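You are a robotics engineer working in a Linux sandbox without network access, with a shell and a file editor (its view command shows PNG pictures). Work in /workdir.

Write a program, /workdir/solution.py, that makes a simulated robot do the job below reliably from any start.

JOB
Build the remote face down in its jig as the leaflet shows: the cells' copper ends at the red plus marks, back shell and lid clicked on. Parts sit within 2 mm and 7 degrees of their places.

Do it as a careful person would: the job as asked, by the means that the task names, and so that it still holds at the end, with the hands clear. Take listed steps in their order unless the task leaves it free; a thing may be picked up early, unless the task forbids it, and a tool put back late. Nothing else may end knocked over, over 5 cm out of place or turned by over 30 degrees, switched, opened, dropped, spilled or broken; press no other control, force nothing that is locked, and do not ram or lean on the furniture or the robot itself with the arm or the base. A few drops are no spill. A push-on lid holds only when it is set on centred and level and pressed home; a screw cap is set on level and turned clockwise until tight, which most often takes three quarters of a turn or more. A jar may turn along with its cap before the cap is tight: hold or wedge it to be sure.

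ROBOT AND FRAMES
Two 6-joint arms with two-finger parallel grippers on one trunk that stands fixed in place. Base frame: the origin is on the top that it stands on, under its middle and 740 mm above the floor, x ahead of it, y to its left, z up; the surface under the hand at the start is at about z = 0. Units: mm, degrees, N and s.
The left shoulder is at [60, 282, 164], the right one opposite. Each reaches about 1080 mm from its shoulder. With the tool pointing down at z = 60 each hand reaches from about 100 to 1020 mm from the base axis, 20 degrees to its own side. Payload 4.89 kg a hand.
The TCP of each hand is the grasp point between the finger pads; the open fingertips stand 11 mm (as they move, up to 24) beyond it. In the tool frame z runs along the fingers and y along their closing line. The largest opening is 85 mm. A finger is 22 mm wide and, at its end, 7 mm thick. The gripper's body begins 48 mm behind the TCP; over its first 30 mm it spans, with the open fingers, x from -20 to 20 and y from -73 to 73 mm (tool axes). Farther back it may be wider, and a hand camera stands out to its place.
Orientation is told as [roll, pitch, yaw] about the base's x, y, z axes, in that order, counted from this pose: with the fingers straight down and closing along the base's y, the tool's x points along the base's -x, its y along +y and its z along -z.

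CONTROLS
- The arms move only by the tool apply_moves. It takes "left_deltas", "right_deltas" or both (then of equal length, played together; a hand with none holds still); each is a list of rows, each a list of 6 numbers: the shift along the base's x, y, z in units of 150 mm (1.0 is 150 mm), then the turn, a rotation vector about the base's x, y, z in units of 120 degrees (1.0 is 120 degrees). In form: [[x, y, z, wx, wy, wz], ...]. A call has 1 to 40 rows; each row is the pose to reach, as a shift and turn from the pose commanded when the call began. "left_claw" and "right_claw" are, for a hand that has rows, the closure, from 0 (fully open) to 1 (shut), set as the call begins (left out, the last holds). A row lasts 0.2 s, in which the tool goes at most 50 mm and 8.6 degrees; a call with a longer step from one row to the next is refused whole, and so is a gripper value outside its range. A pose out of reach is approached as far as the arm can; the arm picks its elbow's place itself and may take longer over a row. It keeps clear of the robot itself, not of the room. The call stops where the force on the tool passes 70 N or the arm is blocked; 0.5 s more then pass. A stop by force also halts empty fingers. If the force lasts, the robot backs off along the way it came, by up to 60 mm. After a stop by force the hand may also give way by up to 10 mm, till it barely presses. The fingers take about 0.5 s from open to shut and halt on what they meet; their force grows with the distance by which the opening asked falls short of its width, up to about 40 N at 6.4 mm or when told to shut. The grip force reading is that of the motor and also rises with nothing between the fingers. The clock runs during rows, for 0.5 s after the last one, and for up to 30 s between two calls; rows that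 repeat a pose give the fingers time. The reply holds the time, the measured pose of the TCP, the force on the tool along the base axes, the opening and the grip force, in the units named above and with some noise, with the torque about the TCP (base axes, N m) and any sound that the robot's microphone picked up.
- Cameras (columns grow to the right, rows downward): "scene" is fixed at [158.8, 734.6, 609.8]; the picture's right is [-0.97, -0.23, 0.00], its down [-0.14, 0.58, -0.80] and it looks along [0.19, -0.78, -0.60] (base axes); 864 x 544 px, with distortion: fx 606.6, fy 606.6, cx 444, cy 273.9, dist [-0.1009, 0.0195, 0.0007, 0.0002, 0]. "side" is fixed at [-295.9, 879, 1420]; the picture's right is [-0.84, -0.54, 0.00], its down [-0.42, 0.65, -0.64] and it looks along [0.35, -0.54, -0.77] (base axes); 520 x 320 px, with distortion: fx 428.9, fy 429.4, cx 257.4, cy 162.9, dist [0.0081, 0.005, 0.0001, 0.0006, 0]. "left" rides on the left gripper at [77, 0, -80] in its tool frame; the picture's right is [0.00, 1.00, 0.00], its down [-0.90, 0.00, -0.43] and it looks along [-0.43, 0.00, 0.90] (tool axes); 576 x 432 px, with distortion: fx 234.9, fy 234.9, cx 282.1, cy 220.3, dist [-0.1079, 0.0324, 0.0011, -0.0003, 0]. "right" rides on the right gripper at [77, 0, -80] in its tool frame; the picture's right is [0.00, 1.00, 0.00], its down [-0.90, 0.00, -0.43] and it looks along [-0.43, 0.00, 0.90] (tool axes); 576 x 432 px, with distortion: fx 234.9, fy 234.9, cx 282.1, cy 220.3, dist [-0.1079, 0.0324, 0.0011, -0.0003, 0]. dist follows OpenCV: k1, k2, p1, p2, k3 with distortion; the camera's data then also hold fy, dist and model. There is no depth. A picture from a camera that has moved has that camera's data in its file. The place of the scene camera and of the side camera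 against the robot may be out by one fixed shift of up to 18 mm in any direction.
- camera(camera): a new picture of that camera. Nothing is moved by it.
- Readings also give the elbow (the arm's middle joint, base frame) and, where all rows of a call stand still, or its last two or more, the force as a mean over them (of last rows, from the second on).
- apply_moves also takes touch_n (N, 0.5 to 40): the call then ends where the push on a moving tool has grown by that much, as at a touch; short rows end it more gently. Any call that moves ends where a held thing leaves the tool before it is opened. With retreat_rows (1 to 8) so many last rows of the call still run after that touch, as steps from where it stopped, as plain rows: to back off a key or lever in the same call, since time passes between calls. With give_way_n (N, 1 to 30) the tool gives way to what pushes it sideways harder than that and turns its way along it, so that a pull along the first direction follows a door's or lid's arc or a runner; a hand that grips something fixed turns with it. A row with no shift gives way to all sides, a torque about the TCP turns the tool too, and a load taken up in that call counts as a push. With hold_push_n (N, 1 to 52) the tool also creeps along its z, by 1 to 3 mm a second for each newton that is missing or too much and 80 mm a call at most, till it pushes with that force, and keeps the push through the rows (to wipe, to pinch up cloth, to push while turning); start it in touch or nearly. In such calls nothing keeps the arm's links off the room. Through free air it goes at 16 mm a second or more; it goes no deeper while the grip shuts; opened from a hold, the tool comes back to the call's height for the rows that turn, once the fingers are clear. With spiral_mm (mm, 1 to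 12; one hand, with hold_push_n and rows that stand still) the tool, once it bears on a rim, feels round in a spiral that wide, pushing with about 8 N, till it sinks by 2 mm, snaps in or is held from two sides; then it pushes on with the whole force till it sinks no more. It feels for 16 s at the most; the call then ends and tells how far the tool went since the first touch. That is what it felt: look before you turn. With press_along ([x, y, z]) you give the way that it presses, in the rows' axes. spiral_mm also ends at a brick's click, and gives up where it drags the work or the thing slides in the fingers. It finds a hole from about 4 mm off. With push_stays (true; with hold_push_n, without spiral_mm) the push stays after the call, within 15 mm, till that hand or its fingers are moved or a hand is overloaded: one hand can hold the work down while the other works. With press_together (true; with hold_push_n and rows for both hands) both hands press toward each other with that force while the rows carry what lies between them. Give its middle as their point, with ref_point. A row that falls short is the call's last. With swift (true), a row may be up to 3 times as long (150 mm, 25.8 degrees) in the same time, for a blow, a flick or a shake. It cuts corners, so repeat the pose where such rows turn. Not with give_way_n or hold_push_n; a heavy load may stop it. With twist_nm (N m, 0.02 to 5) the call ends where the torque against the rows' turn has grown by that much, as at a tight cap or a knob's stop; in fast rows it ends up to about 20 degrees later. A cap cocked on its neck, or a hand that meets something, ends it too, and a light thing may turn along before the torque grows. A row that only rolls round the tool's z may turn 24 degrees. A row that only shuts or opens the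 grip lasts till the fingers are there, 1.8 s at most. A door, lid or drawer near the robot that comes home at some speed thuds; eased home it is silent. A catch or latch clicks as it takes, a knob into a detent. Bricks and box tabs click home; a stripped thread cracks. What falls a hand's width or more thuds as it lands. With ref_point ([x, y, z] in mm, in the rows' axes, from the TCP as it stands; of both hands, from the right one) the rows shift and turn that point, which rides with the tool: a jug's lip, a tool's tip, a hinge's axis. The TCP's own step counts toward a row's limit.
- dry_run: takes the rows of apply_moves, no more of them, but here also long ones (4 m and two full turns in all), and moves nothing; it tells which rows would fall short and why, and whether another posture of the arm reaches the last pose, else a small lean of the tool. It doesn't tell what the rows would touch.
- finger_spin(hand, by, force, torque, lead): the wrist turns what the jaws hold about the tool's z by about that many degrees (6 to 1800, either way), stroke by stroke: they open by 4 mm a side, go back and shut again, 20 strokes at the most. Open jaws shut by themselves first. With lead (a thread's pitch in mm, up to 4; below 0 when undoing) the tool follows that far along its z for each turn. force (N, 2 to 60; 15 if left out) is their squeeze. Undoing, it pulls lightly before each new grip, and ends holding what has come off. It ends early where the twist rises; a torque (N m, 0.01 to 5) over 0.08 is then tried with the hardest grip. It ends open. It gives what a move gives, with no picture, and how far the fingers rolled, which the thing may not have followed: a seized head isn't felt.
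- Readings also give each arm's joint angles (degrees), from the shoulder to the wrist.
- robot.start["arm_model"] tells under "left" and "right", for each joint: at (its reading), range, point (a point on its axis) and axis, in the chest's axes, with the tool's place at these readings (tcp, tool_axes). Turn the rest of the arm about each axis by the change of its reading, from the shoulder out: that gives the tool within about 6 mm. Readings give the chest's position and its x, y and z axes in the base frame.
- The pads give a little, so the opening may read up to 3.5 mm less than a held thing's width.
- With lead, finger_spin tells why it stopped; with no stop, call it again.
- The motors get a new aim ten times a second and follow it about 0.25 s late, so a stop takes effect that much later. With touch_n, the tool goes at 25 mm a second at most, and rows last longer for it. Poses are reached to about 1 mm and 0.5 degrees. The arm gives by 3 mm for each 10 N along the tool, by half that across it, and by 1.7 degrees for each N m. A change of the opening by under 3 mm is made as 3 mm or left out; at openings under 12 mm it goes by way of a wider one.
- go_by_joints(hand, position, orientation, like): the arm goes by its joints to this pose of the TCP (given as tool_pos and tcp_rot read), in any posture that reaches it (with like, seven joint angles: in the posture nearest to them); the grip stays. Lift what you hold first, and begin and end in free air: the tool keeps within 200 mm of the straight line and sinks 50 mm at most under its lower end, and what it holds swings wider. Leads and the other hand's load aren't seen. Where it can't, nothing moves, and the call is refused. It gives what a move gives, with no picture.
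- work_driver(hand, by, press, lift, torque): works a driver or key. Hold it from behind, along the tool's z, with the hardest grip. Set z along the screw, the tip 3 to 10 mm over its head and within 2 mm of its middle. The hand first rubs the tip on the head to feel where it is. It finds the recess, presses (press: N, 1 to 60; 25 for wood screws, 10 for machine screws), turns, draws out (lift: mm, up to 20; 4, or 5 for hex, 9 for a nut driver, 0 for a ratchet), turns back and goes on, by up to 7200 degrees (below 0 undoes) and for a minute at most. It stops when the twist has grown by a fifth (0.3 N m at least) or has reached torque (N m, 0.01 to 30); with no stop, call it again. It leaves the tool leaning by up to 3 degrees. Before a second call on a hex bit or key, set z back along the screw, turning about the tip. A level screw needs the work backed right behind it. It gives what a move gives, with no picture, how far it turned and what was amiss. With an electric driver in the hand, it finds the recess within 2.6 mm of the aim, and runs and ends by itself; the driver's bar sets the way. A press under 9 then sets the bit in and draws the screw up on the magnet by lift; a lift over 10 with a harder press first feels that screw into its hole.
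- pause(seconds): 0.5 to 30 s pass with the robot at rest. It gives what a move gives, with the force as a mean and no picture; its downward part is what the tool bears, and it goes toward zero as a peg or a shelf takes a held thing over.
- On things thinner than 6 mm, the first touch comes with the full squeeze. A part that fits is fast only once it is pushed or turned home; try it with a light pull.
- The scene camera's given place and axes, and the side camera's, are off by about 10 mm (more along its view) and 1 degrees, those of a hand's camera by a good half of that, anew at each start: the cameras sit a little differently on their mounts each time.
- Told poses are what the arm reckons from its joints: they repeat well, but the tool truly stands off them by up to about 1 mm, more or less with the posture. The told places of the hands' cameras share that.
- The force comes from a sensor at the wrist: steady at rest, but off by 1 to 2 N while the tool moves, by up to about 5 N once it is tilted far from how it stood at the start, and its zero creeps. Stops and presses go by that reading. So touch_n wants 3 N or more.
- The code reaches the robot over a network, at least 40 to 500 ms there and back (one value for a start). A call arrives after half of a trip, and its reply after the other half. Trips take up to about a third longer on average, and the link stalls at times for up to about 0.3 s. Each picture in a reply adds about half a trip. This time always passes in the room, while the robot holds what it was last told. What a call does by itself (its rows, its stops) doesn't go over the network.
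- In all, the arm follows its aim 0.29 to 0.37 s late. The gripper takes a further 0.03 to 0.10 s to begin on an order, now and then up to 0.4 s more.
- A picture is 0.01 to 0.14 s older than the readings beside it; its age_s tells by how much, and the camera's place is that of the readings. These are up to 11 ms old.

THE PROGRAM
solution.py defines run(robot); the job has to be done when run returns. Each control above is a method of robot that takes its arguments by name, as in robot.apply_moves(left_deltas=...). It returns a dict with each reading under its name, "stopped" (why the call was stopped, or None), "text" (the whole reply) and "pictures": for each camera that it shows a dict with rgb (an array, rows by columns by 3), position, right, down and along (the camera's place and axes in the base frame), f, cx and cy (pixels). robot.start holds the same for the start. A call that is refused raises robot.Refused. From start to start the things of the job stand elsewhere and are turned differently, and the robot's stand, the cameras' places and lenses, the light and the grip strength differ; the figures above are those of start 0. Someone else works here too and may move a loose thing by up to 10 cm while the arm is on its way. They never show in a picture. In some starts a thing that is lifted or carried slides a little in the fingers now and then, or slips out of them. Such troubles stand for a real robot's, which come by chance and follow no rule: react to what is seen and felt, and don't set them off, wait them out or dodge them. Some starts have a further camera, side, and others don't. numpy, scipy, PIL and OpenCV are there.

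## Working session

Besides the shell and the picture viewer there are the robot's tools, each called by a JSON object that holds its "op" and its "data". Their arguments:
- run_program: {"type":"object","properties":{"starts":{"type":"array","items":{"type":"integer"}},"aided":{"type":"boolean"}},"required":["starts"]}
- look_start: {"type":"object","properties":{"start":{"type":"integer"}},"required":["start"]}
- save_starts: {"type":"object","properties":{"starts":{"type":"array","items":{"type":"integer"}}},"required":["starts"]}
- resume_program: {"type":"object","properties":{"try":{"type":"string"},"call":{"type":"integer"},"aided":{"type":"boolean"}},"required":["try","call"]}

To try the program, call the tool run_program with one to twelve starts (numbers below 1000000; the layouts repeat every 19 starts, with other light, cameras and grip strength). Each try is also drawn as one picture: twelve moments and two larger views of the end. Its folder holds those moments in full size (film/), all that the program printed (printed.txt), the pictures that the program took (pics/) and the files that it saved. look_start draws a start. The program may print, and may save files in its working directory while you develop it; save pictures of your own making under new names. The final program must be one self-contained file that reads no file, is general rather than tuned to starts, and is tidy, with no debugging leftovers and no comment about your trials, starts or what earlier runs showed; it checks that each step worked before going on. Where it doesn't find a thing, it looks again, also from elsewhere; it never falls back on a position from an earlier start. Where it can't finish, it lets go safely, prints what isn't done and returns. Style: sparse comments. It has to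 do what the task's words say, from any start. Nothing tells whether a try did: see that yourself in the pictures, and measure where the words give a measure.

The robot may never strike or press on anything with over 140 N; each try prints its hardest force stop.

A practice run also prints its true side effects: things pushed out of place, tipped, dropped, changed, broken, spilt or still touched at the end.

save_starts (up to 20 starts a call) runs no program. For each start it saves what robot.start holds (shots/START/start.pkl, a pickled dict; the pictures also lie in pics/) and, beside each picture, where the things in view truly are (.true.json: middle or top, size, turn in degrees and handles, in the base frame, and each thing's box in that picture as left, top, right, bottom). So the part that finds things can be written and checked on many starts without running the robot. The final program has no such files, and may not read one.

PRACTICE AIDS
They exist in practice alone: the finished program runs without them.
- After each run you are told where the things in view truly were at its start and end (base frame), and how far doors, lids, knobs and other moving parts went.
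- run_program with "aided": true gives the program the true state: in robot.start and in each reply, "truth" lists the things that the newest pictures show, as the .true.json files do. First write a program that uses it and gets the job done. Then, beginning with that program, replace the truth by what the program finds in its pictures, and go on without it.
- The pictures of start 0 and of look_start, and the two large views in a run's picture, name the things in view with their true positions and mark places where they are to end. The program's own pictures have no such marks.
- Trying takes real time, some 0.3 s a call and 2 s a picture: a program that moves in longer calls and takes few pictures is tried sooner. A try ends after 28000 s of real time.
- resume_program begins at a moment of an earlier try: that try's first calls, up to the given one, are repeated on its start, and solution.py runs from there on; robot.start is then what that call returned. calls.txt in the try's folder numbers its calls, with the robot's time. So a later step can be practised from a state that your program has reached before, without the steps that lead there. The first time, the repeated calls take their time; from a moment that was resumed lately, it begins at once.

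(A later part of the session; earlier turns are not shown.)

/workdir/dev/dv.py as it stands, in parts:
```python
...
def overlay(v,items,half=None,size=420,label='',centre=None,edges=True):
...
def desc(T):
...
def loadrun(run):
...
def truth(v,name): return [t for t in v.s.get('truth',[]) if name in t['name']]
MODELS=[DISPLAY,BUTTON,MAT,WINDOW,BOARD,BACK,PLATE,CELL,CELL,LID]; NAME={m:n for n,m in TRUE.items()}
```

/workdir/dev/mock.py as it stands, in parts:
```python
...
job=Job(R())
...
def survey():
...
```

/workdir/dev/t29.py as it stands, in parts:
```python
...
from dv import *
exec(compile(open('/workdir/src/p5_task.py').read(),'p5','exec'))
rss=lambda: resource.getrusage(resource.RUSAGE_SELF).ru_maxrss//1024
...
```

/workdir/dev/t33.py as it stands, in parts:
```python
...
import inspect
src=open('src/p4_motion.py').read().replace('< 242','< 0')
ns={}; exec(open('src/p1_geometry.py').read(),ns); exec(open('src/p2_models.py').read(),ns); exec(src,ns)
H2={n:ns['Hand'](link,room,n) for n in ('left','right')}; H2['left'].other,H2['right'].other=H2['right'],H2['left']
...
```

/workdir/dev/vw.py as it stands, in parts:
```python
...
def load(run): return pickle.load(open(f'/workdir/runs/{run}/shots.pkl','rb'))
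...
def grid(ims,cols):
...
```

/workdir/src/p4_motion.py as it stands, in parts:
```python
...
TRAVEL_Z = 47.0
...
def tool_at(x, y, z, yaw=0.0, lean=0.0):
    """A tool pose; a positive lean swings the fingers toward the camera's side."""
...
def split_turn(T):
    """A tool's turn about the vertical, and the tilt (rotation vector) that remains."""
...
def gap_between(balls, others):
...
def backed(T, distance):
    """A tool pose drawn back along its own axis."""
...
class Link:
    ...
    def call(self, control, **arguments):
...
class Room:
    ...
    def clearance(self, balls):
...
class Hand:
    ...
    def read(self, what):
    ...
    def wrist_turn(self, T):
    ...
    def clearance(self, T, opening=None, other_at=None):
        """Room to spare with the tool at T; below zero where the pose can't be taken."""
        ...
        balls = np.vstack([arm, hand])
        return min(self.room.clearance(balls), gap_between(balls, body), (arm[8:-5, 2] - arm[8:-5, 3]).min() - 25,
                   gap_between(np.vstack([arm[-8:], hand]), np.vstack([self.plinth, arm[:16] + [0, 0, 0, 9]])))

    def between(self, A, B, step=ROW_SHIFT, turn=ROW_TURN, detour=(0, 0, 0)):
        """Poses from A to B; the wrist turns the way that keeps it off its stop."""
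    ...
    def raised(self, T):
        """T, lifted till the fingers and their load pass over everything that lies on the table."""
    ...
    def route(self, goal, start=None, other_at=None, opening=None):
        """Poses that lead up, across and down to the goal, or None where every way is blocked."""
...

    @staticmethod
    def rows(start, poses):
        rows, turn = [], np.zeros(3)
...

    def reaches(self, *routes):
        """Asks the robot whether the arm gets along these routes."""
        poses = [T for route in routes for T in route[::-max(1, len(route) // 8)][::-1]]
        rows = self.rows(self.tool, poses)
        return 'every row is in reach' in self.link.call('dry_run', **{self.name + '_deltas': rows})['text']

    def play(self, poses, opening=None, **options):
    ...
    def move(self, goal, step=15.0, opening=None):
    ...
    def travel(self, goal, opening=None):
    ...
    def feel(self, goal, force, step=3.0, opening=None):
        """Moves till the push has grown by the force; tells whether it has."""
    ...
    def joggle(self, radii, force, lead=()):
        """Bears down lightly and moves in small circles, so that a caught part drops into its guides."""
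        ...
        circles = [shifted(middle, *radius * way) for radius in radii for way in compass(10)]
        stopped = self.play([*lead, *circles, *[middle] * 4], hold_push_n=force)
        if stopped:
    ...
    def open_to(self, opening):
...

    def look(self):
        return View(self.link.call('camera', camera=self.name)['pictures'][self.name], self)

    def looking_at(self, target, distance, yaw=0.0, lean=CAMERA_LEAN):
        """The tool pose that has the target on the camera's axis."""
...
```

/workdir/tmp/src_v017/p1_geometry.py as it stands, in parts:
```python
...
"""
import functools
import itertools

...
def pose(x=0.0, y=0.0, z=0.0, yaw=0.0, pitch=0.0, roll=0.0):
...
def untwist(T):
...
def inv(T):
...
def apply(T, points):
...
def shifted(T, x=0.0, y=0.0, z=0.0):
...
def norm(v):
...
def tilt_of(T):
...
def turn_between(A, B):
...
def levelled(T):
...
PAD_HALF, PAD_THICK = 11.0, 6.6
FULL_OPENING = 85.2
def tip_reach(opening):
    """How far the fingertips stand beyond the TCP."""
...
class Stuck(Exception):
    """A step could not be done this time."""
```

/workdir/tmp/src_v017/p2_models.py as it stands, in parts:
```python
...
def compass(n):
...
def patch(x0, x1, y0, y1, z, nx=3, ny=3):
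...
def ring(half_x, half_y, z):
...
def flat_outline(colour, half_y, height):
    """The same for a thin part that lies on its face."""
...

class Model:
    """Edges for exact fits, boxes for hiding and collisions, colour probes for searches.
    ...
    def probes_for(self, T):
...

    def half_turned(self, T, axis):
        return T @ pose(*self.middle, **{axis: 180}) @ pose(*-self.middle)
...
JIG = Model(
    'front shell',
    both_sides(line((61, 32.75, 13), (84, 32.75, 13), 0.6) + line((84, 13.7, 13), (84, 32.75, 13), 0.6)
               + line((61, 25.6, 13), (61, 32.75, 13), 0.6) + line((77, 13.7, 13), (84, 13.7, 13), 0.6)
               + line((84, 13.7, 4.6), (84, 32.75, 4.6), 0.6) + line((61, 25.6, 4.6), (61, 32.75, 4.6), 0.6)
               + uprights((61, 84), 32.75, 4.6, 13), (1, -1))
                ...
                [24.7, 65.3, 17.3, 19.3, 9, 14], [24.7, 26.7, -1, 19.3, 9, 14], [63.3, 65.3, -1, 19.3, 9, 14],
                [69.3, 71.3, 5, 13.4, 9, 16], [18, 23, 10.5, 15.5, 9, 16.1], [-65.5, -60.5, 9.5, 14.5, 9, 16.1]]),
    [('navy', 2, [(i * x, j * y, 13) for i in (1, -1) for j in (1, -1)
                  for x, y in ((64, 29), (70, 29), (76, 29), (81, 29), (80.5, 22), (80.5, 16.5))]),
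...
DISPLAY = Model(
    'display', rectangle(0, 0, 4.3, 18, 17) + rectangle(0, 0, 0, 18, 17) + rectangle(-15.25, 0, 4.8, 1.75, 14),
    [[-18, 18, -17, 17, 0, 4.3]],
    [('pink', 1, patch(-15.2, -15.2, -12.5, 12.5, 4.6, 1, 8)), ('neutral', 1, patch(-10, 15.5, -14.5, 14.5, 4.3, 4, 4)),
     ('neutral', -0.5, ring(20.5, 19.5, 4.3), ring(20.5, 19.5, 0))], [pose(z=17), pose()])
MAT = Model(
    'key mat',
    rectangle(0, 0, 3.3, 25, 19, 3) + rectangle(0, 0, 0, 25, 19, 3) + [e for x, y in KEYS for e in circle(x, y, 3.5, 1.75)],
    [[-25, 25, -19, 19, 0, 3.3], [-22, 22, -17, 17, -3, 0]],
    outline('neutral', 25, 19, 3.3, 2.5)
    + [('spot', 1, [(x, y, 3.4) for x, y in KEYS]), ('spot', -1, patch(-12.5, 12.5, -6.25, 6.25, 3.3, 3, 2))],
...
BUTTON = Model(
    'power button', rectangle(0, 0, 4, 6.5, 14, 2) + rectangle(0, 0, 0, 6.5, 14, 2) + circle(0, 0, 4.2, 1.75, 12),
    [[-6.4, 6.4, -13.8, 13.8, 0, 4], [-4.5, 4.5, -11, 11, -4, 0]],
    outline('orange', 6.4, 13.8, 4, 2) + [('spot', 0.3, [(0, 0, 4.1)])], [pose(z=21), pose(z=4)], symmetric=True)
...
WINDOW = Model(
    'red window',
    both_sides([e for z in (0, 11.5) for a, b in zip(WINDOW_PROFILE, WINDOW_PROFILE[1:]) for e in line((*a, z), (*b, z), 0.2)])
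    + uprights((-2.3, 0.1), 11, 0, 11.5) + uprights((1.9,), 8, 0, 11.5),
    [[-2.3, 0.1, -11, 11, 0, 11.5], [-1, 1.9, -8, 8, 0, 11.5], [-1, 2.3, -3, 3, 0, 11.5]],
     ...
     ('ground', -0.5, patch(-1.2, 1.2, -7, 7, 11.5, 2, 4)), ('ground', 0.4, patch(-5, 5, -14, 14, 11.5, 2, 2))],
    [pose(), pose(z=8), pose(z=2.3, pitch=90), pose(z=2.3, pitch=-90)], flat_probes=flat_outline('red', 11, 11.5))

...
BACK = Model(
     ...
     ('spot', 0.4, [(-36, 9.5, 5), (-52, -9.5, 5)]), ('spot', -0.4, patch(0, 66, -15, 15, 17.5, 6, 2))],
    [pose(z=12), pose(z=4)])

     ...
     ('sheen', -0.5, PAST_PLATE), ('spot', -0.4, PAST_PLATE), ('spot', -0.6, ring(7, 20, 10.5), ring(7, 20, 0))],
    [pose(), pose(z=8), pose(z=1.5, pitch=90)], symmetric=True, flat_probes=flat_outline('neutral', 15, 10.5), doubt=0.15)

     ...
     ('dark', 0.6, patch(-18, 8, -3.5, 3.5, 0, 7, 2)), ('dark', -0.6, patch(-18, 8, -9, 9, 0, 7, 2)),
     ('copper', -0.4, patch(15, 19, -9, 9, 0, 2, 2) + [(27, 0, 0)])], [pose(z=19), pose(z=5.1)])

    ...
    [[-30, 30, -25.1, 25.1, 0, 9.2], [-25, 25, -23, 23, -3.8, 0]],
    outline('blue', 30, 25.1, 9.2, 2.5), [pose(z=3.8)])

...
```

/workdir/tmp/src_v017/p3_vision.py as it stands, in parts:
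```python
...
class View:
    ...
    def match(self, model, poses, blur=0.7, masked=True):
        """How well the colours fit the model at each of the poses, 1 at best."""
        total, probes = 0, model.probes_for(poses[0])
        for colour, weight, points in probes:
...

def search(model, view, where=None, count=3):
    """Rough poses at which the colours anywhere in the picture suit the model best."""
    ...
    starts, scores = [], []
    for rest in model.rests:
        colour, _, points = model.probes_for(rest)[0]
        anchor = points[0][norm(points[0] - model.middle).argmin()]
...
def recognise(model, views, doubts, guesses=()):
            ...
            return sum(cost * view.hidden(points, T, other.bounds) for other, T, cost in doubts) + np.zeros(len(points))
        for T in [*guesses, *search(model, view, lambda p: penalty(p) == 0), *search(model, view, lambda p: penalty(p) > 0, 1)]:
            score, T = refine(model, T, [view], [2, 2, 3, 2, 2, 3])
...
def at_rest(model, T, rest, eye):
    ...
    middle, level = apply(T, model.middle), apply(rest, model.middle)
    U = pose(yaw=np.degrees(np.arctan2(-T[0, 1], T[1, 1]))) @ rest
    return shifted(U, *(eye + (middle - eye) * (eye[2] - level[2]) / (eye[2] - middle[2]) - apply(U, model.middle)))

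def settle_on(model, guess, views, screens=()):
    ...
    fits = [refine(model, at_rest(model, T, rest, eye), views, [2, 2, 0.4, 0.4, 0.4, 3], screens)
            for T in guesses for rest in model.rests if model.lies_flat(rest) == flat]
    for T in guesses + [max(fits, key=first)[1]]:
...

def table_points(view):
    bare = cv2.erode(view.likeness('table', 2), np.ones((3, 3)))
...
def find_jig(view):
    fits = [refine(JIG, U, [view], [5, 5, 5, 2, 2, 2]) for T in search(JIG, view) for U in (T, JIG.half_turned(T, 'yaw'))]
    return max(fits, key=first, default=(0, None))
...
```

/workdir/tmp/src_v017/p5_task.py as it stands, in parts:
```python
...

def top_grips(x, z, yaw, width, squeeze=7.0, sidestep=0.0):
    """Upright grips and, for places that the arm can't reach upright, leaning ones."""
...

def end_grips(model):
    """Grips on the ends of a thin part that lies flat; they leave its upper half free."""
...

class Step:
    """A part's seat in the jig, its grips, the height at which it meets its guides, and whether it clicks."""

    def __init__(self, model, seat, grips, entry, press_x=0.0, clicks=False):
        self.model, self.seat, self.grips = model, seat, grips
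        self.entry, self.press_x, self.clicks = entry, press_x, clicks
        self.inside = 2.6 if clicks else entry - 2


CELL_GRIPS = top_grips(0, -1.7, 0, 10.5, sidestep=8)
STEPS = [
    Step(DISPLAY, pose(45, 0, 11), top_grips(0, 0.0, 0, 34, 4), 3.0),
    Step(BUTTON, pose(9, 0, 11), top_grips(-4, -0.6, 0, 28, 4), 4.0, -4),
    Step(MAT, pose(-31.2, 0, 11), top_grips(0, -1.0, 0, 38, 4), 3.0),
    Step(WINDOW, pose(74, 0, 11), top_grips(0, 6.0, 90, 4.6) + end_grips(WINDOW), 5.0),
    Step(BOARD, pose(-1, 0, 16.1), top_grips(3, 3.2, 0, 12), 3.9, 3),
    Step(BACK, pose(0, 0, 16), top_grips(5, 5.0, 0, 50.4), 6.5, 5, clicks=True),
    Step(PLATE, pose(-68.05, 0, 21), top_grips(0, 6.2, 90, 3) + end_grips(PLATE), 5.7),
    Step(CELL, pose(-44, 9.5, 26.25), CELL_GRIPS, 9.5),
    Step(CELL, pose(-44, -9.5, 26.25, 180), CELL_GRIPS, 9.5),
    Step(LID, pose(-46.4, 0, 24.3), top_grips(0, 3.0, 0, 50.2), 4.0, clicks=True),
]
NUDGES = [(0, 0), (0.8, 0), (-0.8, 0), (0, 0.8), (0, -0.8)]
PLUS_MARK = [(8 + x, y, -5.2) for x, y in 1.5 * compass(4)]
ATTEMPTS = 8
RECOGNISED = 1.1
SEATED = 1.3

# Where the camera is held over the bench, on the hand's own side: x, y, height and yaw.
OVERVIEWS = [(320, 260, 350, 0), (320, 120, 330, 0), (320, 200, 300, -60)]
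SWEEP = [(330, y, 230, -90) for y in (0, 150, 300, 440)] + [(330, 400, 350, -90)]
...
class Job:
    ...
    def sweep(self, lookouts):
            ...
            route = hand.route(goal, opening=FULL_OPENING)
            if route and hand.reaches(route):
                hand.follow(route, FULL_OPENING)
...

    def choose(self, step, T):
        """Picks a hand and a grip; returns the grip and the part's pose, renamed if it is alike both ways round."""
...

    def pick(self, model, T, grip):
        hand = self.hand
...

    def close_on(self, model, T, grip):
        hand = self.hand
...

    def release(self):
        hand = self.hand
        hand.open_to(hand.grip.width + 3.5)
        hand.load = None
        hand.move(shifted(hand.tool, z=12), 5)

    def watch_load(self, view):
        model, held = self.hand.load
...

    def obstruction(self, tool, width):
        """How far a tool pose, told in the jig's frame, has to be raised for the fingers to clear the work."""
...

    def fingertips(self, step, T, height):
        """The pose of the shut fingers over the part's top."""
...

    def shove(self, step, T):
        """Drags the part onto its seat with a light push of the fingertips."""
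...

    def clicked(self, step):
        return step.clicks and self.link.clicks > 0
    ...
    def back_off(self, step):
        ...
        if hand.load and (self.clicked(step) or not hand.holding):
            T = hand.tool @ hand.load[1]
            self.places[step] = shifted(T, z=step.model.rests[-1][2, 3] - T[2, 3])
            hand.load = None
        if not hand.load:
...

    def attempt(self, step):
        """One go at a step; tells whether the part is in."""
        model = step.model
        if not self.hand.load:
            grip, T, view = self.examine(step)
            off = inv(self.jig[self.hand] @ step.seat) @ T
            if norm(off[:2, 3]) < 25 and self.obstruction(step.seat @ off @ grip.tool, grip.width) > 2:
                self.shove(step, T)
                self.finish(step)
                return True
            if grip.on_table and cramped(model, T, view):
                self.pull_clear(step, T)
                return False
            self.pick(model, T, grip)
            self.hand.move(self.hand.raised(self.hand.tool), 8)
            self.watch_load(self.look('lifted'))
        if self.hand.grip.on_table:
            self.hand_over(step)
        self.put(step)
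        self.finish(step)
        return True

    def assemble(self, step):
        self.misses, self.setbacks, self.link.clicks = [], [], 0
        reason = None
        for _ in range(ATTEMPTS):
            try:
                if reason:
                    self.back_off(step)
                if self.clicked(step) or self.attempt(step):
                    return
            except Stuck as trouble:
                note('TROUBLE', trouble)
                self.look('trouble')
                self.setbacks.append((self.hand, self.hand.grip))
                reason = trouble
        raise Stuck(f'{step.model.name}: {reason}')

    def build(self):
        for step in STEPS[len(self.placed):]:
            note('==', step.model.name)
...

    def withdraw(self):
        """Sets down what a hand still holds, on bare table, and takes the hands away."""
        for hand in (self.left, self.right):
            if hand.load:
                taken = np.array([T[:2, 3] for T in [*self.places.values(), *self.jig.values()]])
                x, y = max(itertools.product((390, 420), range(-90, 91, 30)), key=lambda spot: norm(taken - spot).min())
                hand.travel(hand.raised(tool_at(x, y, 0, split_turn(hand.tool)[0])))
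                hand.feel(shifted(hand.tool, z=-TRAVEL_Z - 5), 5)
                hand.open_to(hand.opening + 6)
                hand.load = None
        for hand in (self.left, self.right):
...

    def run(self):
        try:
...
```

```bash
cd /workdir && python - <<'E'
def sub(p, pairs):
    s=open(p).read()
    for a,b in pairs:
        assert s.count(a)==1,(p,a,s.count(a))
        s=s.replace(a,b)
    open(p,'w').write(s)
s=open('src/p2_models.py').read()
old=s[s.index("class Model:"):s.index("    def half_turned")]
new='''def end_outline(colour, half_x, half_y, height):
    """The same for a thin part that stands on its end."""
    inside = [(-half_x / 2, y, x + height / 2) for x, y, _ in patch(2 - height / 2, height / 2 - 2, 2 - half_y, half_y - 2, 0, 3, 5)]
    outside = [[(x, y, z + height / 2) for x, z, _ in ring(half_x + 2.5, height / 2 + 2.5, 0)] for y in (half_y, -half_y)]
    return [(colour, 1, inside), (colour, -0.7, *outside), ('ground', -0.5, inside),
            ('ground', 0.4, [(0, y, x + height / 2) for x, y, _ in ring(height / 2 + 3.5, half_y + 3.5, 0)])]


class Model:
    """Edges for exact fits, boxes for hiding and collisions, colour probes for searches.

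    A probe is (colour, weight, points[, points]); of paired points the poorer match counts.
    Thin parts also have probes for when they have fallen over, listed by the axis that then stands upright.
    Searches start from the rests (on the table or a stand) and from the perches (on the work).
    The doubt is taken off the score of a part that other things easily resemble.
    """

    def __init__(self, name, edges, boxes, probes=(), rests=(pose(),), perches=(), fallen=(), symmetric=False, doubt=0.0):
        self.name, self.rests, self.perches, self.doubt = name, list(rests), list(perches), doubt
        self.edges = np.array(edges, float).reshape(-1, 10)
        self.boxes = np.array(boxes, float).reshape(-1, 6)
        self.probes = {axis: [(p[0], p[1], np.array(p[2:], float)) for p in group] for axis, group in [(2, probes), *enumerate(fallen)]}
        self.low, self.high = self.boxes[:, 0::2].min(0), self.boxes[:, 1::2].max(0)
        self.middle = (self.low + self.high) / 2
        self.bounds = np.c_[self.low - 3, self.high + 3].reshape(1, 6)
        self.corners = np.array(list(itertools.product(*zip(self.low, self.high))))
        self.symmetries = [pose(), pose(yaw=180)][:1 + symmetric]

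    def posture(self, T):
        return max(self.probes, key=lambda axis: abs(T[2, axis]))

    def lies_flat(self, T):
        return self.posture(T) == 0

'''
sub('src/p2_models.py',[(old,new),
("    [pose(), pose(z=8), pose(z=2.3, pitch=90), pose(z=2.3, pitch=-90)], flat_probes=flat_outline('red', 11, 11.5))",
 "    [pose(), pose(z=8), pose(z=2.3, pitch=90), pose(z=2.3, pitch=-90), pose(z=11, roll=90)],\n    [pose(z=13), pose(z=17, pitch=90), pose(z=17, pitch=-90)], [flat_outline('red', 11, 11.5), end_outline('red', 2.3, 11, 11.5)])"),
("    [pose(z=12), pose(z=4)])","    [pose(z=12), pose(z=4)], [pose(z=21)])"),
("    [pose(), pose(z=8), pose(z=1.5, pitch=90)], symmetric=True, flat_probes=flat_outline('neutral', 15, 10.5), doubt=0.15)",
 "    [pose(), pose(z=8), pose(z=1.5, pitch=90)], [pose(z=22), pose(z=27, pitch=90), pose(z=35, pitch=90)],\n    [flat_outline('neutral', 15, 10.5)], symmetric=True, doubt=0.15)"),
("[pose(z=19), pose(z=5.1)])","[pose(z=19), pose(z=5.1)], [pose(z=30)])"),
("[pose(z=3.8)])","[pose(z=3.8)], [pose(z=16), pose(z=29)])"),
("[-65.5, -60.5, 9.5, 14.5, 9, 16.1]]),","[-65.5, -60.5, 9.5, 14.5, 9, 16.1]])\n    + [[19.3, 21.7, -14.2, -11.8, 16, 20], [-64.2, -61.8, 10.8, 13.2, 16, 20]],"),
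])
sub('src/p3_vision.py',[
("total, probes = 0, model.probes_for(poses[0])","total, probes = 0, model.probes[model.posture(poses[0])]"),
("def search(model, view, where=None, count=3):","def search(model, view, rests, where=None, count=3):"),
("    for rest in model.rests:\n        colour, _, points = model.probes_for(rest)[0]","    for rest in rests:\n        colour, _, points = model.probes[model.posture(rest)][0]"),
("        for T in [*guesses, *search(model, view, lambda p: penalty(p) == 0), *search(model, view, lambda p: penalty(p) > 0, 1)]:",
 "        for T in [*guesses, *search(model, view, model.rests, lambda p: penalty(p) == 0),\n                  *search(model, view, model.rests + model.perches, lambda p: penalty(p) > 0, 2)]:"),
("    U = pose(yaw=np.degrees(np.arctan2(-T[0, 1], T[1, 1]))) @ rest\n",
 "    axis = int(model.posture(rest) != 1)\n    U = pose(yaw=np.angle(complex(*T[:2, axis]) / complex(*rest[:2, axis]), deg=True)) @ rest\n"),
("for T in guesses for rest in model.rests if model.lies_flat(rest) == flat]","for T in guesses for rest in model.rests + model.perches if model.posture(rest) == model.posture(guess)]"),
("for T in search(JIG, view) for U","for T in search(JIG, view, JIG.rests) for U"),
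("def table_points(view):",'''def bareness(model, T, view, way):
    """How much bare table the view shows on this side of the part; anything else counts against it."""
    points = np.vstack([apply(T, model.corners) * [1, 1, 0] + distance * way for distance in range(10, 61, 10)])
    seen = view.sample(view.free, pose(), points) * ~view.hidden(points, T, model.bounds)
    return (seen * (view.sample(view.likeness('table', 1.5), pose(), points) - 0.7)).mean()


def table_points(view):'''),
])
sub('src/p4_motion.py',[
("""        return min(self.room.clearance(balls), gap_between(balls, body), (arm[8:-5, 2] - arm[8:-5, 3]).min() - 25,
""","""        overhead = np.vstack([arm[8:-5], hand[:2]])
        return min(self.room.clearance(balls), gap_between(balls, body), (overhead[:, 2] - overhead[:, 3]).min() - 25,
"""),
('''    def reaches(self, *routes):
        """Asks the robot whether the arm gets along these routes."""
        poses = [T for route in routes for T in route[::-max(1, len(route) // 8)][::-1]]
        rows = self.rows(self.tool, poses)
        return 'every row is in reach' in self.link.call('dry_run', **{self.name + '_deltas': rows})['text']
''','''    def reaches(self, opening, *routes):
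        """Asks the robot whether the arm gets along these routes; wide open fingers may be what hinders it."""
        if not all(routes):
            return False
        poses = [T for route in routes for T in route[::-max(1, len(route) // 8)][::-1]]
        if 'every row is in reach' in self.link.call('dry_run', **{self.name + '_deltas': self.rows(self.tool, poses)})['text']:
            return True
        if self.opening < opening + 8:
            return False
        self.open_to(opening)
        return self.reaches(FULL_OPENING, *routes)
'''),
("*[middle] * 4], hold_push_n=force)","*[middle] * 4], hold_push_n=force, press_along=[0, 0, -1])"),
])
s=open('src/p5_task.py').read()
def cut(a,b): return s[s.index(a):s.index(b)]
sub('src/p5_task.py',[
(cut("def top_grips","def end_grips"),'''def top_grips(tips, width, squeeze=7.0, sidestep=0.0, cost=0.0):
    """Upright grips and, for places that the arm can't reach upright, leaning ones."""
    grips = []
    for flip, lean in itertools.product((0, 180), (0, 15, -15, 26, -26, 36)):
        rise = abs(np.tan(np.radians(lean))) * (PAD_HALF - sidestep)
        leaning = tips @ pose(yaw=flip) @ tool_at(sidestep * np.sign(lean), 0, rise, 0, lean)
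        grips.append(Grip(leaning, width, squeeze, cost + 40 * abs(lean)))
    return grips


def pokes(step, T):
    """Ways to set the shut fingertips on top of a part, however it lies."""
    x, y, _ = apply(T, [step.press_x or step.model.middle[0], 0, step.model.middle[2]])
    top = apply(T, step.model.corners)[:, 2].max()
    return [grip for yaw in (0, 45, 90, 135) for grip in top_grips(inv(T) @ pose(x, y, top, yaw), 0.0, sidestep=8)]


'''),
(cut("class Step:","NUDGES ="),'''class Step:
    """A part's seat in the jig and its grips.

    Counted from the seat, the part meets its guides at the height `entry` and is within them under `inside`.
    With a lead it comes down that far beside its seat, to pass the window.
    """

    def __init__(self, model, seat, grips, entry, inside, press_x=0.0, lead=0.0, clicks=False):
        self.model, self.seat, self.grips = model, seat, grips
        self.entry, self.inside, self.press_x, self.lead, self.clicks = entry, inside, press_x, lead, clicks


CELL_GRIPS = top_grips(pose(z=-1.7), 10.5, sidestep=8)
STEPS = [
    Step(DISPLAY, pose(45, 0, 11), top_grips(pose(), 34, 4) + top_grips(pose(yaw=90), 36, 4, cost=400), 3.0, 1.0),
    Step(BUTTON, pose(9, 0, 11),
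         top_grips(pose(-4, 0, -0.6), 28, 4) + top_grips(pose(0, 0, -0.6, 90), 13, 4, cost=700), 4.0, 2.0, -4),
    Step(MAT, pose(-31.2, 0, 11), top_grips(pose(z=-1), 38, 4) + top_grips(pose(0, 0, -1, 90), 50, 4, cost=400), 3.0, 1.0),
    Step(WINDOW, pose(74, 0, 11), top_grips(pose(0, 0, 6, 90), 4.6) + end_grips(WINDOW), 5.0, 3.0),
    Step(BOARD, pose(-1, 0, 16.1),
         [grip for yaw in (0, 45, 90, 135) for grip in top_grips(pose(3, 0, 3.2, yaw), 12, cost=3 * yaw)], 3.9, 1.2, 3),
    Step(BACK, pose(0, 0, 16), top_grips(pose(5, 0, 5), 50.4), 6.5, 3.2, 5, lead=1.8, clicks=True),
    Step(PLATE, pose(-68.05, 0, 21), top_grips(pose(0, 0, 4.8, 90), 3) + end_grips(PLATE), 5.7, 3.7),
    Step(CELL, pose(-44, 9.5, 26.25), CELL_GRIPS, 9.5, 7.5),
    Step(CELL, pose(-44, -9.5, 26.25, 180), CELL_GRIPS, 9.5, 7.5),
    Step(LID, pose(-46.4, 0, 24.3),
         top_grips(pose(z=3), 50.2) + top_grips(pose(0, 0, 5.5, 90), 60, cost=900), 4.0, 2.6, clicks=True),
]
'''),
("ATTEMPTS = 8","ATTEMPTS = 14"),
("            if route and hand.reaches(route):","            if hand.reaches(FULL_OPENING, route):"),
(cut("    def choose(","    @staticmethod\n    def headroom"),'''    def off_seat(self, step, T):
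        """How far the part is from its seat, and by how much it is turned from it."""
        seat = self.jig[self.hand] @ step.seat
        return norm(T[:2, 3] - seat[:2, 3]), min(turn_between(T @ same, seat) for same in step.model.symmetries)

    def failures(self, T):
        """The hands and widths of the grips that have failed on the part at this place."""
        return [(hand, grip.width) for hand, grip, place in self.setbacks if norm(place[:2, 3] - T[:2, 3]) < 10]

    def options(self, step, T):
        """Yields the ways to take the part or, where that keeps failing, to drag it."""
        failures = self.failures(T)
        widths = [width for _, width in failures]
        distance, turn = self.off_seat(step, T)
        reluctance = -500 if distance < 2.5 and turn < 8 and not failures else 2200 - 900 * np.count_nonzero(widths)
        ways = [(grip, T @ same) for grip in step.grips for same in step.model.symmetries] + [(grip, T) for grip in pokes(step, T)]
        for hand, (grip, U) in itertools.product((self.left, self.right), ways):
            take, seat = U @ grip.tool, self.jig[hand] @ step.seat
            if take[2, 2] > -0.6:
                continue
            put = take if not grip.width else self.meeting_pose(hand) if grip.on_table else seat @ grip.tool
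            room = min(hand.clearance(shifted(V, z=z), grip.width + 14, hand.other.rest) for V in (take, put) for z in (0, 40))
            if room > 0 and self.obstruction(inv(self.jig[hand]) @ take, grip.width) < self.slack(step.model, U, grip):
                cost = (grip.cost + 200 * (hand is not self.hand) + 20 * max(0, 15 - room) + 2 * turn_between(U, seat)
                        + abs(hand.wrist_turn(take)) + abs(hand.wrist_turn(put)) + (0 if grip.width else reluctance)
                        + 400 * widths.count(grip.width) + 150 * failures.count((hand, grip.width)))
                yield cost, hand, grip, U, take, put

    def choose(self, step, T):
        """Picks a hand and a grip; returns the grip and the part's pose, renamed if it is alike both ways round."""
        for _, hand, grip, U, take, put in sorted(self.options(step, T), key=first)[:25]:
            self.use(hand)
            opening = grip.width + 16
            if hand.reaches(opening, hand.route(take, opening=opening), hand.route(put, take, opening=grip.width)):
                hand.grip = grip
                note('chose', hand.name, grip.width, grip.cost, grip.on_table)
                return grip, U
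        self.misses.append(self.places.pop(step))
        raise Stuck('no hand reaches it')

    def step_aside(self, take, target):
        """Takes the camera to where it sees the target from another side than it does from the grip."""
        hand, yaw, narrow = self.hand, split_turn(take)[0], self.hand.grip.width + 16
        places = [tool_at(*take[:3, 3], yaw + turn) for turn in (70, -70, 40, -40)]
        places += [hand.looking_at(target, 150, yaw + turn, lean) for lean in (0, -20) for turn in (70, -70, 40, -40, 120, -120)]
        for U, opening in itertools.product(map(hand.raised, places), (FULL_OPENING, narrow)):
            if hand.clearance(U, opening) > 3 and hand.reaches(opening, hand.route(U, opening=opening), hand.route(take, U, opening=narrow)):
                return hand.travel(U, opening)
        return hand.travel(hand.raised(take), narrow)

    def examine(self, step):
        """Looks at the part from two sides and ends with the open fingers over it."""
        model, views = step.model, []
        if step not in self.places:
            self.find(step)
        for _ in range(7):
            grip, T = self.choose(step, self.places[step])
            hand, take = self.hand, T @ grip.tool
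            views = [view for view in views if view.hand is hand]
            if views:
                height = max(9, 34 - apply(T, model.corners)[:, 2].max())
                hand.travel(shifted(take, z=self.headroom(model, T, grip) + height), grip.width + 16)
            else:
                self.step_aside(take, apply(T, model.middle))
            views = self.locate(step, views + [self.look('hover' if views else 'aside')])
            if len(views) > 1:
                U = min((self.places[step] @ same for same in model.symmetries), key=lambda U: turn_between(U, T))
                if norm(U[:3, 3] - T[:3, 3]) < 5 and turn_between(U, T) < 12:
                    return grip, U, views
        raise Stuck('it does not stay in one place')

'''),
(cut("    def pick(","    def close_on"),'''    def slack(self, model, T, grip):
        """By how much the fingers may stop short of a grip and still hold the part."""
        return 0.33 * self.headroom(model, T, grip) if grip.width else np.inf

    def pick(self, model, T, grip):
        hand = self.hand
        if tilt_of(T) < 3 or model is CELL and abs(T[2, 0]) < 0.1:
            T = levelled(T)
        if grip.on_table and abs(T[2, 0]) > 0.97:
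            T = at_rest(model, T, pose(z=T[2, 3] + model.middle[2] * T[2, 2], pitch=-90 * np.sign(T[2, 0])), T[:3, 3] + [0, 0, 1e4])
        take = T @ grip.tool
        hand.travel(backed(take, self.headroom(model, T, grip) + 6), grip.width + 12)
        if hand.feel(shifted(take, z=-2 * grip.on_table), 5, opening=grip.width + 6):
            note('touched on the way down', hand.tool[2, 3] - take[2, 3], self.slack(model, T, grip))
            if hand.tool[2, 3] - take[2, 3] > self.slack(model, T, grip) + grip.on_table:
                raise Stuck('something is in the way of the fingers')
        self.close_on(model, T, grip)

    def drag(self, model, T, grip, motion):
        """Moves the part along with a light push of the shut fingertips on its top."""
        hand, top = self.hand, T @ grip.tool
        hand.move(shifted(top, z=8), opening=0)
        if not hand.feel(shifted(top, z=apply(T, model.middle)[2] - apply(T, model.corners)[:, 2].max() - 3), 4, 2):
            raise Stuck('it is not under the fingers')
        goal = motion @ hand.tool
        goal[2, 3] = hand.tool[2, 3]
        hand.joggle((1.2,), 3, hand.between(hand.tool, goal, 2, 3))
        note('dragged', untwist(inv(goal) @ hand.tool))
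        hand.move(shifted(hand.tool, z=13), 8)

    def drag_clear(self, step, T, grip, views):
        """Drags a part that can't be gripped where it lies toward the open table."""
        inward = OPEN_TABLE - T[:3, 3]

        def merit(way):
            return (sum(bareness(step.model, T, view, way) for view in views) + 0.1 * way @ inward / max(norm(inward), 100)
                    - (self.hand.clearance(shifted(T @ grip.tool, *DRAG * way), 0) < 3))
        motion = pose(*DRAG * max(np.c_[compass(16), np.zeros(16)], key=merit))
        note('drag', motion)
        self.drag(step.model, T, grip, motion)
        self.places[step] = self.landing(step.model, motion @ T)

    def landing(self, model, T):
        """Where a part that is let go at T is to be expected."""
        U = shifted(T, z=-apply(T, model.corners)[:, 2].min())
        points = np.vstack([model.corners, model.edges[:, :3]])
        return shifted(U, z=self.lift_over_work(apply(inv(self.jig[self.hand]) @ U, points)))

    def set_down(self, hand):
        """Puts what the hand holds on bare table; returns the part's pose."""
        taken = np.array([T[:3, 3] for T in [*self.places.values(), *self.jig.values()]])
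        spot = max((OPEN_TABLE + [0, y, 0] for y in range(-90, 91, 30)), key=lambda spot: norm(taken - spot).min())
        model, held = hand.load
        hand.travel(hand.raised(shifted(hand.tool, *spot - apply(hand.tool @ held, model.middle))))
        hand.feel(shifted(hand.tool, z=-TRAVEL_Z - 5), 5)
        T = hand.tool @ held
        hand.release()
        return T

'''),
(cut("    def release(","    def watch_load"),""),
(cut("    def obstruction(","    def fingertips"),'''    def lift_over_work(self, points):
        """How far the points, told in the jig's frame, have to be raised to clear the work."""
        height = 0.0
        for model, at in self.work():
            p, b = apply(inv(at), points)[:, None], model.boxes
            over = ((p[..., :2] > b[:, [0, 2]] - 0.4) & (p[..., :2] < b[:, [1, 3]] + 0.4)).all(2)
            height = max(height, (over * (b[:, 5] - p[..., 2])).max())
        return height

    def obstruction(self, tool, width):
        """The same for the fingers at a tool pose."""
        if norm(tool[:2, 3]) > 170:
            return 0.0
        soles = [(x, side * (width / 2 + y), tip_reach(width) - rise) for side in (1, -1)
                 for half, thick, rise in ((PAD_HALF, PAD_THICK, 0), (8, 13.5, 4.5))
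                 for x in np.linspace(-half, half, 12) for y in np.arange(0.5, thick + 2, 1.0)]
        return self.lift_over_work(apply(tool, soles))

    def put(self, step):
        """Lowers the part into its guides and lets go; one that won't go in is set down to be taken afresh."""
        hand = self.hand

        def tool(jig, height, x=0.0, y=0.0):
            return jig @ shifted(step.seat, x, y, height) @ inv(hand.load[1])

        def caught():
            note('down', let_go, untwist(inv(jig @ step.seat) @ hand.tool @ hand.load[1]), hand.read('ft_force'))
            return (inv(jig @ step.seat) @ hand.tool @ hand.load[1])[2, 3] > max(let_go + 1.1, step.inside)
        for x, y in NUDGES:
            hand.travel(tool(self.jig[hand], max(step.entry, self.obstruction(tool(pose(), 0), hand.grip.width)) + 7))
            view = self.look('over')
            self.watch_load(view)
            jig = self.see_jig(view)
            let_go = self.obstruction(tool(pose(), 0), hand.grip.width)
            hand.move(tool(jig, max(step.entry, let_go) + 2.5, x + step.lead, y))
            if step.lead and not hand.feel(tool(jig, step.entry - 1.7, x + step.lead, y), 5, 1.5):
                hand.feel(tool(jig, step.entry - 1.7, x, y), 5, 1.5)
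            hand.feel(tool(jig, let_go - 0.7 * (let_go == 0), x, y), 7, 1.5)
            if caught():
                hand.joggle((1.0, 1.8), 3.5)
            if not caught():
                hand.release()
                self.places[step] = jig @ step.seat
                return
        self.places[step] = self.set_down(hand)
        raise Stuck('it does not go in')

'''),
(cut("    def shove(","    def clicked"),""),
("""            T = hand.tool @ hand.load[1]
            self.places[step] = shifted(T, z=step.model.rests[-1][2, 3] - T[2, 3])
""","""            self.places[step] = self.landing(step.model, hand.tool @ hand.load[1])
"""),
(cut("    def attempt(","    def build"),'''    def attempt(self, step):
        """One go at a step; tells whether the part is in."""
        model = step.model
        if not self.hand.load:
            grip, T, views = self.examine(step)
            if not grip.width:
                return self.shove(step, T, grip, views)
            if grip.on_table and cramped(model, T, views[0]):
                raise Stuck('something is in the way of the fingers')
            self.pick(model, T, grip)
            self.hand.move(self.hand.raised(self.hand.tool), 8)
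            self.watch_load(self.look('lifted'))
        if self.hand.grip.on_table:
            self.hand_over(step)
        self.put(step)
        self.finish(step)
        return True

    def shove(self, step, T, grip, views):
        """Drags the part onto its seat if that is near, or else into the open; tells whether it is in."""
        distance, turn = self.off_seat(step, T)
        if distance > 25 or turn > 45 or len(self.failures(T)) > 3:
            self.drag_clear(step, T, grip, views)
            return False
        seat = self.jig[self.hand] @ step.seat
        U = min((T @ same for same in step.model.symmetries), key=lambda U: turn_between(U, seat))
        self.drag(step.model, T, grip, levelled(seat) @ inv(levelled(U)))
        self.places[step] = seat
        self.finish(step)
        return True

    def assemble(self, step):
        self.misses, self.setbacks, self.link.clicks = [], [], 0
        reason = None
        for _ in range(ATTEMPTS):
            try:
                if reason:
                    self.back_off(step)
                if self.clicked(step) or self.attempt(step):
                    return
            except Stuck as trouble:
                note('TROUBLE', trouble)
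                self.look('trouble')
                if step in self.places and self.hand.grip:
                    self.setbacks.append((self.hand, self.hand.grip, self.places[step]))
                reason = trouble
        raise Stuck(f'{step.model.name}: {reason}')

'''),
(cut("    def withdraw(","    def run(self)"),'''    def withdraw(self):
        """Sets down what a hand still holds and takes the hands away."""
        for hand in (self.left, self.right):
            if hand.load:
                with contextlib.suppress(Stuck):
                    self.set_down(hand)
        for hand in (self.left, self.right):
            hand.travel(hand.rest)

'''),
("SEATED = 1.3\n","SEATED = 1.3\nOPEN_TABLE = np.array([405.0, 0, 0])\nDRAG = 45.0\n"),
])
sub('src/p4_motion.py',[("    def look(self):\n",'''    def release(self):
        self.open_to(self.grip.width + 3.5)
        self.load = None
        self.move(shifted(self.tool, z=12), 5)

    def look(self):
''')])
sub('src/p1_geometry.py',[("import functools\n","import contextlib\nimport functools\n")])
E
./build.sh && for s in 1 2 3; do python dev/mock.py $s 0.1 015_start9; done
```

```text
== display | == power button | TROUBLE it does not sit in its place | TROUBLE force | == key mat | == red window | == circuit board | == back shell | == contact plate | TROUBLE the fingers did not get it | == cell | TROUBLE the fingers did not get it | TROUBLE it does not sit in its place | TROUBLE force | == cell | TROUBLE the fingers did not get it | == battery lid | calls 301 21 s
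== display | == power button | == key mat | == red window | TROUBLE something is in the way of the fingers | TROUBLE something is in the way of the fingers | TROUBLE the fingers did not get it | TROUBLE force | GAVE UP red window: force | Not done (red window: force): red window, circuit board, back shell, contact plate, cell, cell, battery lid
calls 183 18 s
== display | TROUBLE force | == power button | == key mat | == red window | TROUBLE the fingers did not get it | == circuit board | TROUBLE force | TROUBLE force | == back shell | TROUBLE force | == contact plate | TROUBLE force | == cell | == cell | == battery lid | TROUBLE force | calls 260 14 s
```

```bash
cd /workdir && cat > dev/t35.py <<'E'
import sys; sys.argv=['x','1','0','015_start9']
src=open('dev/mock.py').read().split('t=time.time(); job.run()')[0]
exec(src); survey()
print(job.room.left,job.room.right)
job.room.right=-700
import multiprocessing as mp
def cell(a):
    k,x,y=a; step=STEPS[k]; out=[]
    for yaw in range(0,180,30):
        T=pose(x,y,step.model.rests[0][2,3],yaw+7)
        o=[c for c in job.options(step,T)]
        out.append((any(c[2].width for c in o),bool(o)))
    return f'{sum(a for a,b in out)}/{sum(b for a,b in out)}'
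for k in (7,1,3):
    print(STEPS[k].model.name); ys=range(-260,-581,-40); print('    ',*[f'{y}' for y in ys])
    with mp.Pool(4) as P:
        for x in (230,200,180,160,130):
            print(x,' ',*[f'{v:4}' for v in P.map(cell,[(k,x,y) for y in ys])])
E
nproc; time python dev/t35.py
```

```text
2
564.2461723428305 -651.9280164390868
cell
     -260 -300 -340 -380 -420 -460 -500 -540 -580
230   6/6  6/6  6/6  6/6  6/6  6/6  6/6  6/6  6/6 
200   6/6  6/6  6/6  6/6  4/6  5/6  5/6  5/6  5/6 
180   6/6  6/6  6/6  5/6  4/6  4/6  4/6  5/6  5/6 
160   6/6  6/6  5/6  4/6  1/6  2/6  5/6  4/6  4/6 
130   6/6  6/6  4/6  0/0  0/0  0/0  2/6  3/6  3/6 
power button
     -260 -300 -340 -380 -420 -460 -500 -540 -580
230   6/6  6/6  6/6  6/6  6/6  6/6  6/6  6/6  6/6 
200   6/6  6/6  6/6  6/6  6/6  6/6  6/6  6/6  6/6 
180   6/6  6/6  6/6  6/6  6/6  6/6  6/6  6/6  6/6 
160   6/6  6/6  6/6  4/6  1/6  3/6  6/6  6/6  6/6 
130   6/6  6/6  4/6  0/0  0/0  0/0  2/6  6/6  6/6 
red window
     -260 -300 -340 -380 -420 -460 -500 -540 -580
230   6/6  6/6  6/6  6/6  6/6  6/6  6/6  6/6  6/6 
200   6/6  6/6  6/6  6/6  4/6  5/6  5/6  5/6  6/6 
180   6/6  6/6  6/6  4/6  4/6  4/6  4/6  5/6  6/6 
160   6/6  6/6  5/6  2/6  1/6  1/6  5/6  4/6  5/6 
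130   6/6  6/6  2/6  0/0  0/0  0/0  1/6  3/6  4/6 
real	1m59.745s
user	3m45.225s
sys	0m0.178s
```

```bash
cd /workdir && cat dev/t29.py dev/t27.py; grep -n "true\|seen\|part \|spot" runs/017_start23/log.txt | sed -n '/\[145\]/,$p' | head -20 | cut -c1-140
```

```text
"""survey recognition: memory, time, results"""
import resource,time,warnings; warnings.simplefilter('ignore')
from dv import *
exec(compile(open('/workdir/src/p5_task.py').read(),'p5','exec'))
rss=lambda: resource.getrusage(resource.RUSAGE_SELF).ru_maxrss//1024
for run in sys.argv[1:]:
    V,D=loadrun(run); S=[v for v in V if v.tag=='low' and v.step==0]; S=[v for v in S if abs(yaw_of(v.tool@DOWN))>30][:10]
    K={}
    for v in V[:18]:
        for t in v.s['truth']:
            if v.tag in('low','high','calib'): K[t['name'],tuple(np.round(np.array(t['centre'])/5))]=t
    j=Job.__new__(Job); j.hand=S[-1].hand; j.jig={j.hand:D['jig']['left']}; j.places={}; j.misses=[]; j.placed=[]
    del V,D; m0=rss(); t=time.process_time(); out=[]
    def note(*w):
        if w[0]=='spot': out.append(f'{w[1].split()[-1]} {w[2]:.2f}')
        if w[0]=='at':
            e=min(norm(apply(w[1],step.model.middle)[:2]-t['centre'][:2]) for (k,_),t in K.items() if k==NAME[step.model]); out[-1]+=f'/{e:.0f}'
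    find_leaflet(S)
    for step in sorted(STEPS, key=lambda step: (step.model in (WINDOW, PLATE), -np.prod(step.model.high - step.model.low))): j.spot(step,S)
    print(run,m0,rss(),f'{time.process_time()-t:.0f}s',*out)
"""close-view scores of one step: true vs false"""
from dv import *
import warnings; warnings.simplefilter('ignore')
k=int(sys.argv[1]); M=MODELS[k]; ims=[]
for run in sys.argv[2:]:
    V,D=loadrun(run); out=[]
    for v in V:
        if v.step!=k or v.tag not in('aside','hover') or k not in v.s['places']: continue
        P=v.s['places']; doubts=[(JIG,D['jig']['left'],.2)]+[(MODELS[j],T,.8) for j,T in P.items() if j!=k]
        s,T,_=recognise(M,[v],doubts,[P[k]]); tr=truth(v,NAME[M])
        good=T is not None and any(norm(v.project(apply(T,M.middle))-v.project(np.array(t['centre'])))<15 for t in tr)
        out.append(f"{v.tag[0]}{s:.2f}{'' if good else 'X' if tr else 'x'}")
        if T is not None and (good and s<1.3 or not good and s>.9): ims.append(overlay(v,[(M,T)],60,250,f'{run[9:]} {out[-1]}',edges=False))
    print(run,*out)
if ims: cv2.imwrite(f'../tmp/{os.environ.get("O","a")}.png',grid(ims[:24],6))
99:[145]   true trouble [400.0, 254.0, 11.0] 163.00 90
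100:[150]   true aside [400.0, 254.0, 11.0] 163.00 90
101:[150] seen 1.01 <398.2 256.5 -6.1 r0.0 p-3.2 y-167.0>
102:[150] part <403.0 252.1 8.0 r0.0 p-0.0 y11.3> 1
103:[153]   true hover [400.0, 254.0, 11.0] 163.00 90
104:[153] seen 1.03 <400.6 255.3 0.0 r2.7 p7.0 y-178.3>
106:[153] part <400.8 250.8 8.0 r0.0 p0.0 y179.5> 1
107:[157]   true hover [400.0, 254.0, 11.0] 163.00 90
108:[157] seen 1.43 <401.6 248.2 -6.2 r2.3 p0.4 y-3.3>
110:[157] part <401.5 251.1 -0.0 r0.0 p-0.0 y-3.6> 1
111:[161]   true hover [400.0, 254.0, 11.0] 163.00 90
112:[161] seen 1.24 <400.3 256.9 -1.2 r3.5 p-1.3 y170.4>
114:[161] part <400.7 255.0 3.7 r-17.6 p-0.7 y171.0> 2
115:[165]   true hover [400.0, 254.0, 11.0] 163.00 90
116:[165] seen 1.32 <401.2 253.1 -10.0 r-23.6 p2.9 y166.8>
118:[165] part <402.0 258.2 4.6 r-43.1 p3.3 y166.4> 3
119:[168]   true hover [400.0, 254.0, 11.0] 163.00 90
120:[168] seen 1.08 <403.5 263.5 4.8 r-49.6 p2.1 y167.8>
122:[168] part <402.7 261.2 12.9 r53.5 p-1.9 y-15.1> 4
123:[172]   true hover [400.0, 254.0, 11.0] 163.00 90
```

```bash
cd /workdir/dev && cat > t36.py <<'E'
"""replay locate on close views of a step: RUN STEP FROMCALL TOCALL"""
from dv import *
import warnings,time; warnings.simplefilter('ignore')
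run,k,a,b=sys.argv[1],*map(int,sys.argv[2:5]); M=MODELS[k]; V,D=loadrun(run); ims=[]; prev=None
for v in V:
    if v.step!=k or v.tag not in('aside','hover') or not a<=v.s['call']<=b: continue
    t=time.process_time(); P=v.s['places']; doubts=[(JIG,D['jig']['left'],.2)]+[(MODELS[j],T,.8) for j,T in P.items() if j!=k]
    s,T,_=recognise(M,[v],doubts,[P[k]]); s2,U=settle_on(M,T,[v])
    print(v.s['call'],v.tag,[(t['centre'],t['yaw'],t['tilt']) for t in truth(v,NAME[M])],f'{s:.2f} {s2:.2f}',desc(U),apply(U,M.middle),f'{time.process_time()-t:.1f}s')
    if prev: s3,U=settle_on(M,U,[v,prev]); print('   joint',f'{s3:.2f}',desc(U),apply(U,M.middle))
    prev=v; ims.append(overlay(v,[(M,U)],45,300,f'{v.s["call"]} {s:.2f}'))
cv2.imwrite('../tmp/a.png',grid(ims[:12],4))
E
python t36.py 017_start23 3 146 162; (python t29.py 017_start19 017_start20 017_start22 017_start23 & python t29.py 017_start24 017_start25 017_start26 017_start29; wait)
```

```text
150 aside [([400.0, 254.0, 11.0], 163.0, 90)] 1.23 1.29 401.80 260.32 10.97 r90.0 p0.0 y-16.9 [400.13 254.82  10.97] 0.3s
153 hover [([400.0, 254.0, 11.0], 163.0, 90)] 1.03 0.93 400.82 250.81 8.00 r0.0 p0.0 y179.5 [400.82 250.81  13.75] 0.4s
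   joint 0.96 399.53 255.32 0.03 r-0.0 p-0.0 y2.5 [399.52 255.32   5.78]
157 hover [([400.0, 254.0, 11.0], 163.0, 90)] 1.43 1.36 401.52 251.09 -0.01 r0.0 p-0.0 y-3.6 [401.51 251.09   5.74] 0.4s
   joint 1.04 401.25 253.72 5.34 r4.3 p-0.4 y-2.4 [401.19 253.3   11.08]
161 hover [([400.0, 254.0, 11.0], 163.0, 90)] 1.24 1.22 400.88 251.96 8.00 r0.0 p0.0 y-10.4 [400.88 251.96  13.75] 0.4s
   joint 1.20 401.01 253.70 5.00 r1.6 p-0.7 y-10.7 [400.91 253.56  10.75]
017_start19 391 391 32s shell 1.84/1 board 1.77/1 lid 1.77/1 mat 1.80/1 display 1.64/0 cell 1.59/0 cell 1.58/1 button 1.77/1 window 1.47/0 plate 1.72/1
017_start20 556 556 30s shell 1.82/0 board 1.77/1 lid 1.74/1 mat 1.75/0 display 1.63/1 cell 1.42/1 cell 1.38/1 button 1.68/2 window 1.38/0 plate 1.38/2
017_start22 778 778 33s shell 1.90/0 board 1.84/0 lid 1.79/1 mat 1.81/1 display 1.73/1 cell 1.77/0 cell 1.73/0 button 1.75/1 window 1.77/2 plate 1.76/1
017_start23 778 778 25s shell 1.76/1 board 1.79/1 lid 1.75/1 mat 1.79/0 display 1.87/1 cell 1.54/0 cell 1.52/0 button 1.84/1 window 1.89/0 plate 1.50/0
017_start24 372 372 30s shell 1.79/0 board 1.76/1 lid 1.75/1 mat 1.79/1 display 1.64/1 cell 1.43/1 cell 1.38/1 button 1.84/1 window 1.72/0 plate 1.54/1
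017_start25 612 612 26s shell 1.76/1 board 1.80/2 lid 1.65/1 mat 1.91/1 display 1.85/1 cell 1.37/0 cell 1.32/1 button 1.88/1 window 1.80/1 plate 1.76/1
017_start26 638 638 35s shell 1.89/0 board 1.80/1 lid 1.79/1 mat 1.82/1 display 1.89/0 cell 1.46/0 cell 1.44/1 button 1.87/1 window 1.82/0 plate 1.79/1
017_start29 1646 1646 33s shell 1.75/1 board 1.79/1 lid 1.71/2 mat 1.91/0 display 1.78/1 cell 1.46/1 cell 1.40/1 button 1.83/0 window 1.53/0 plate 1.47/2
```

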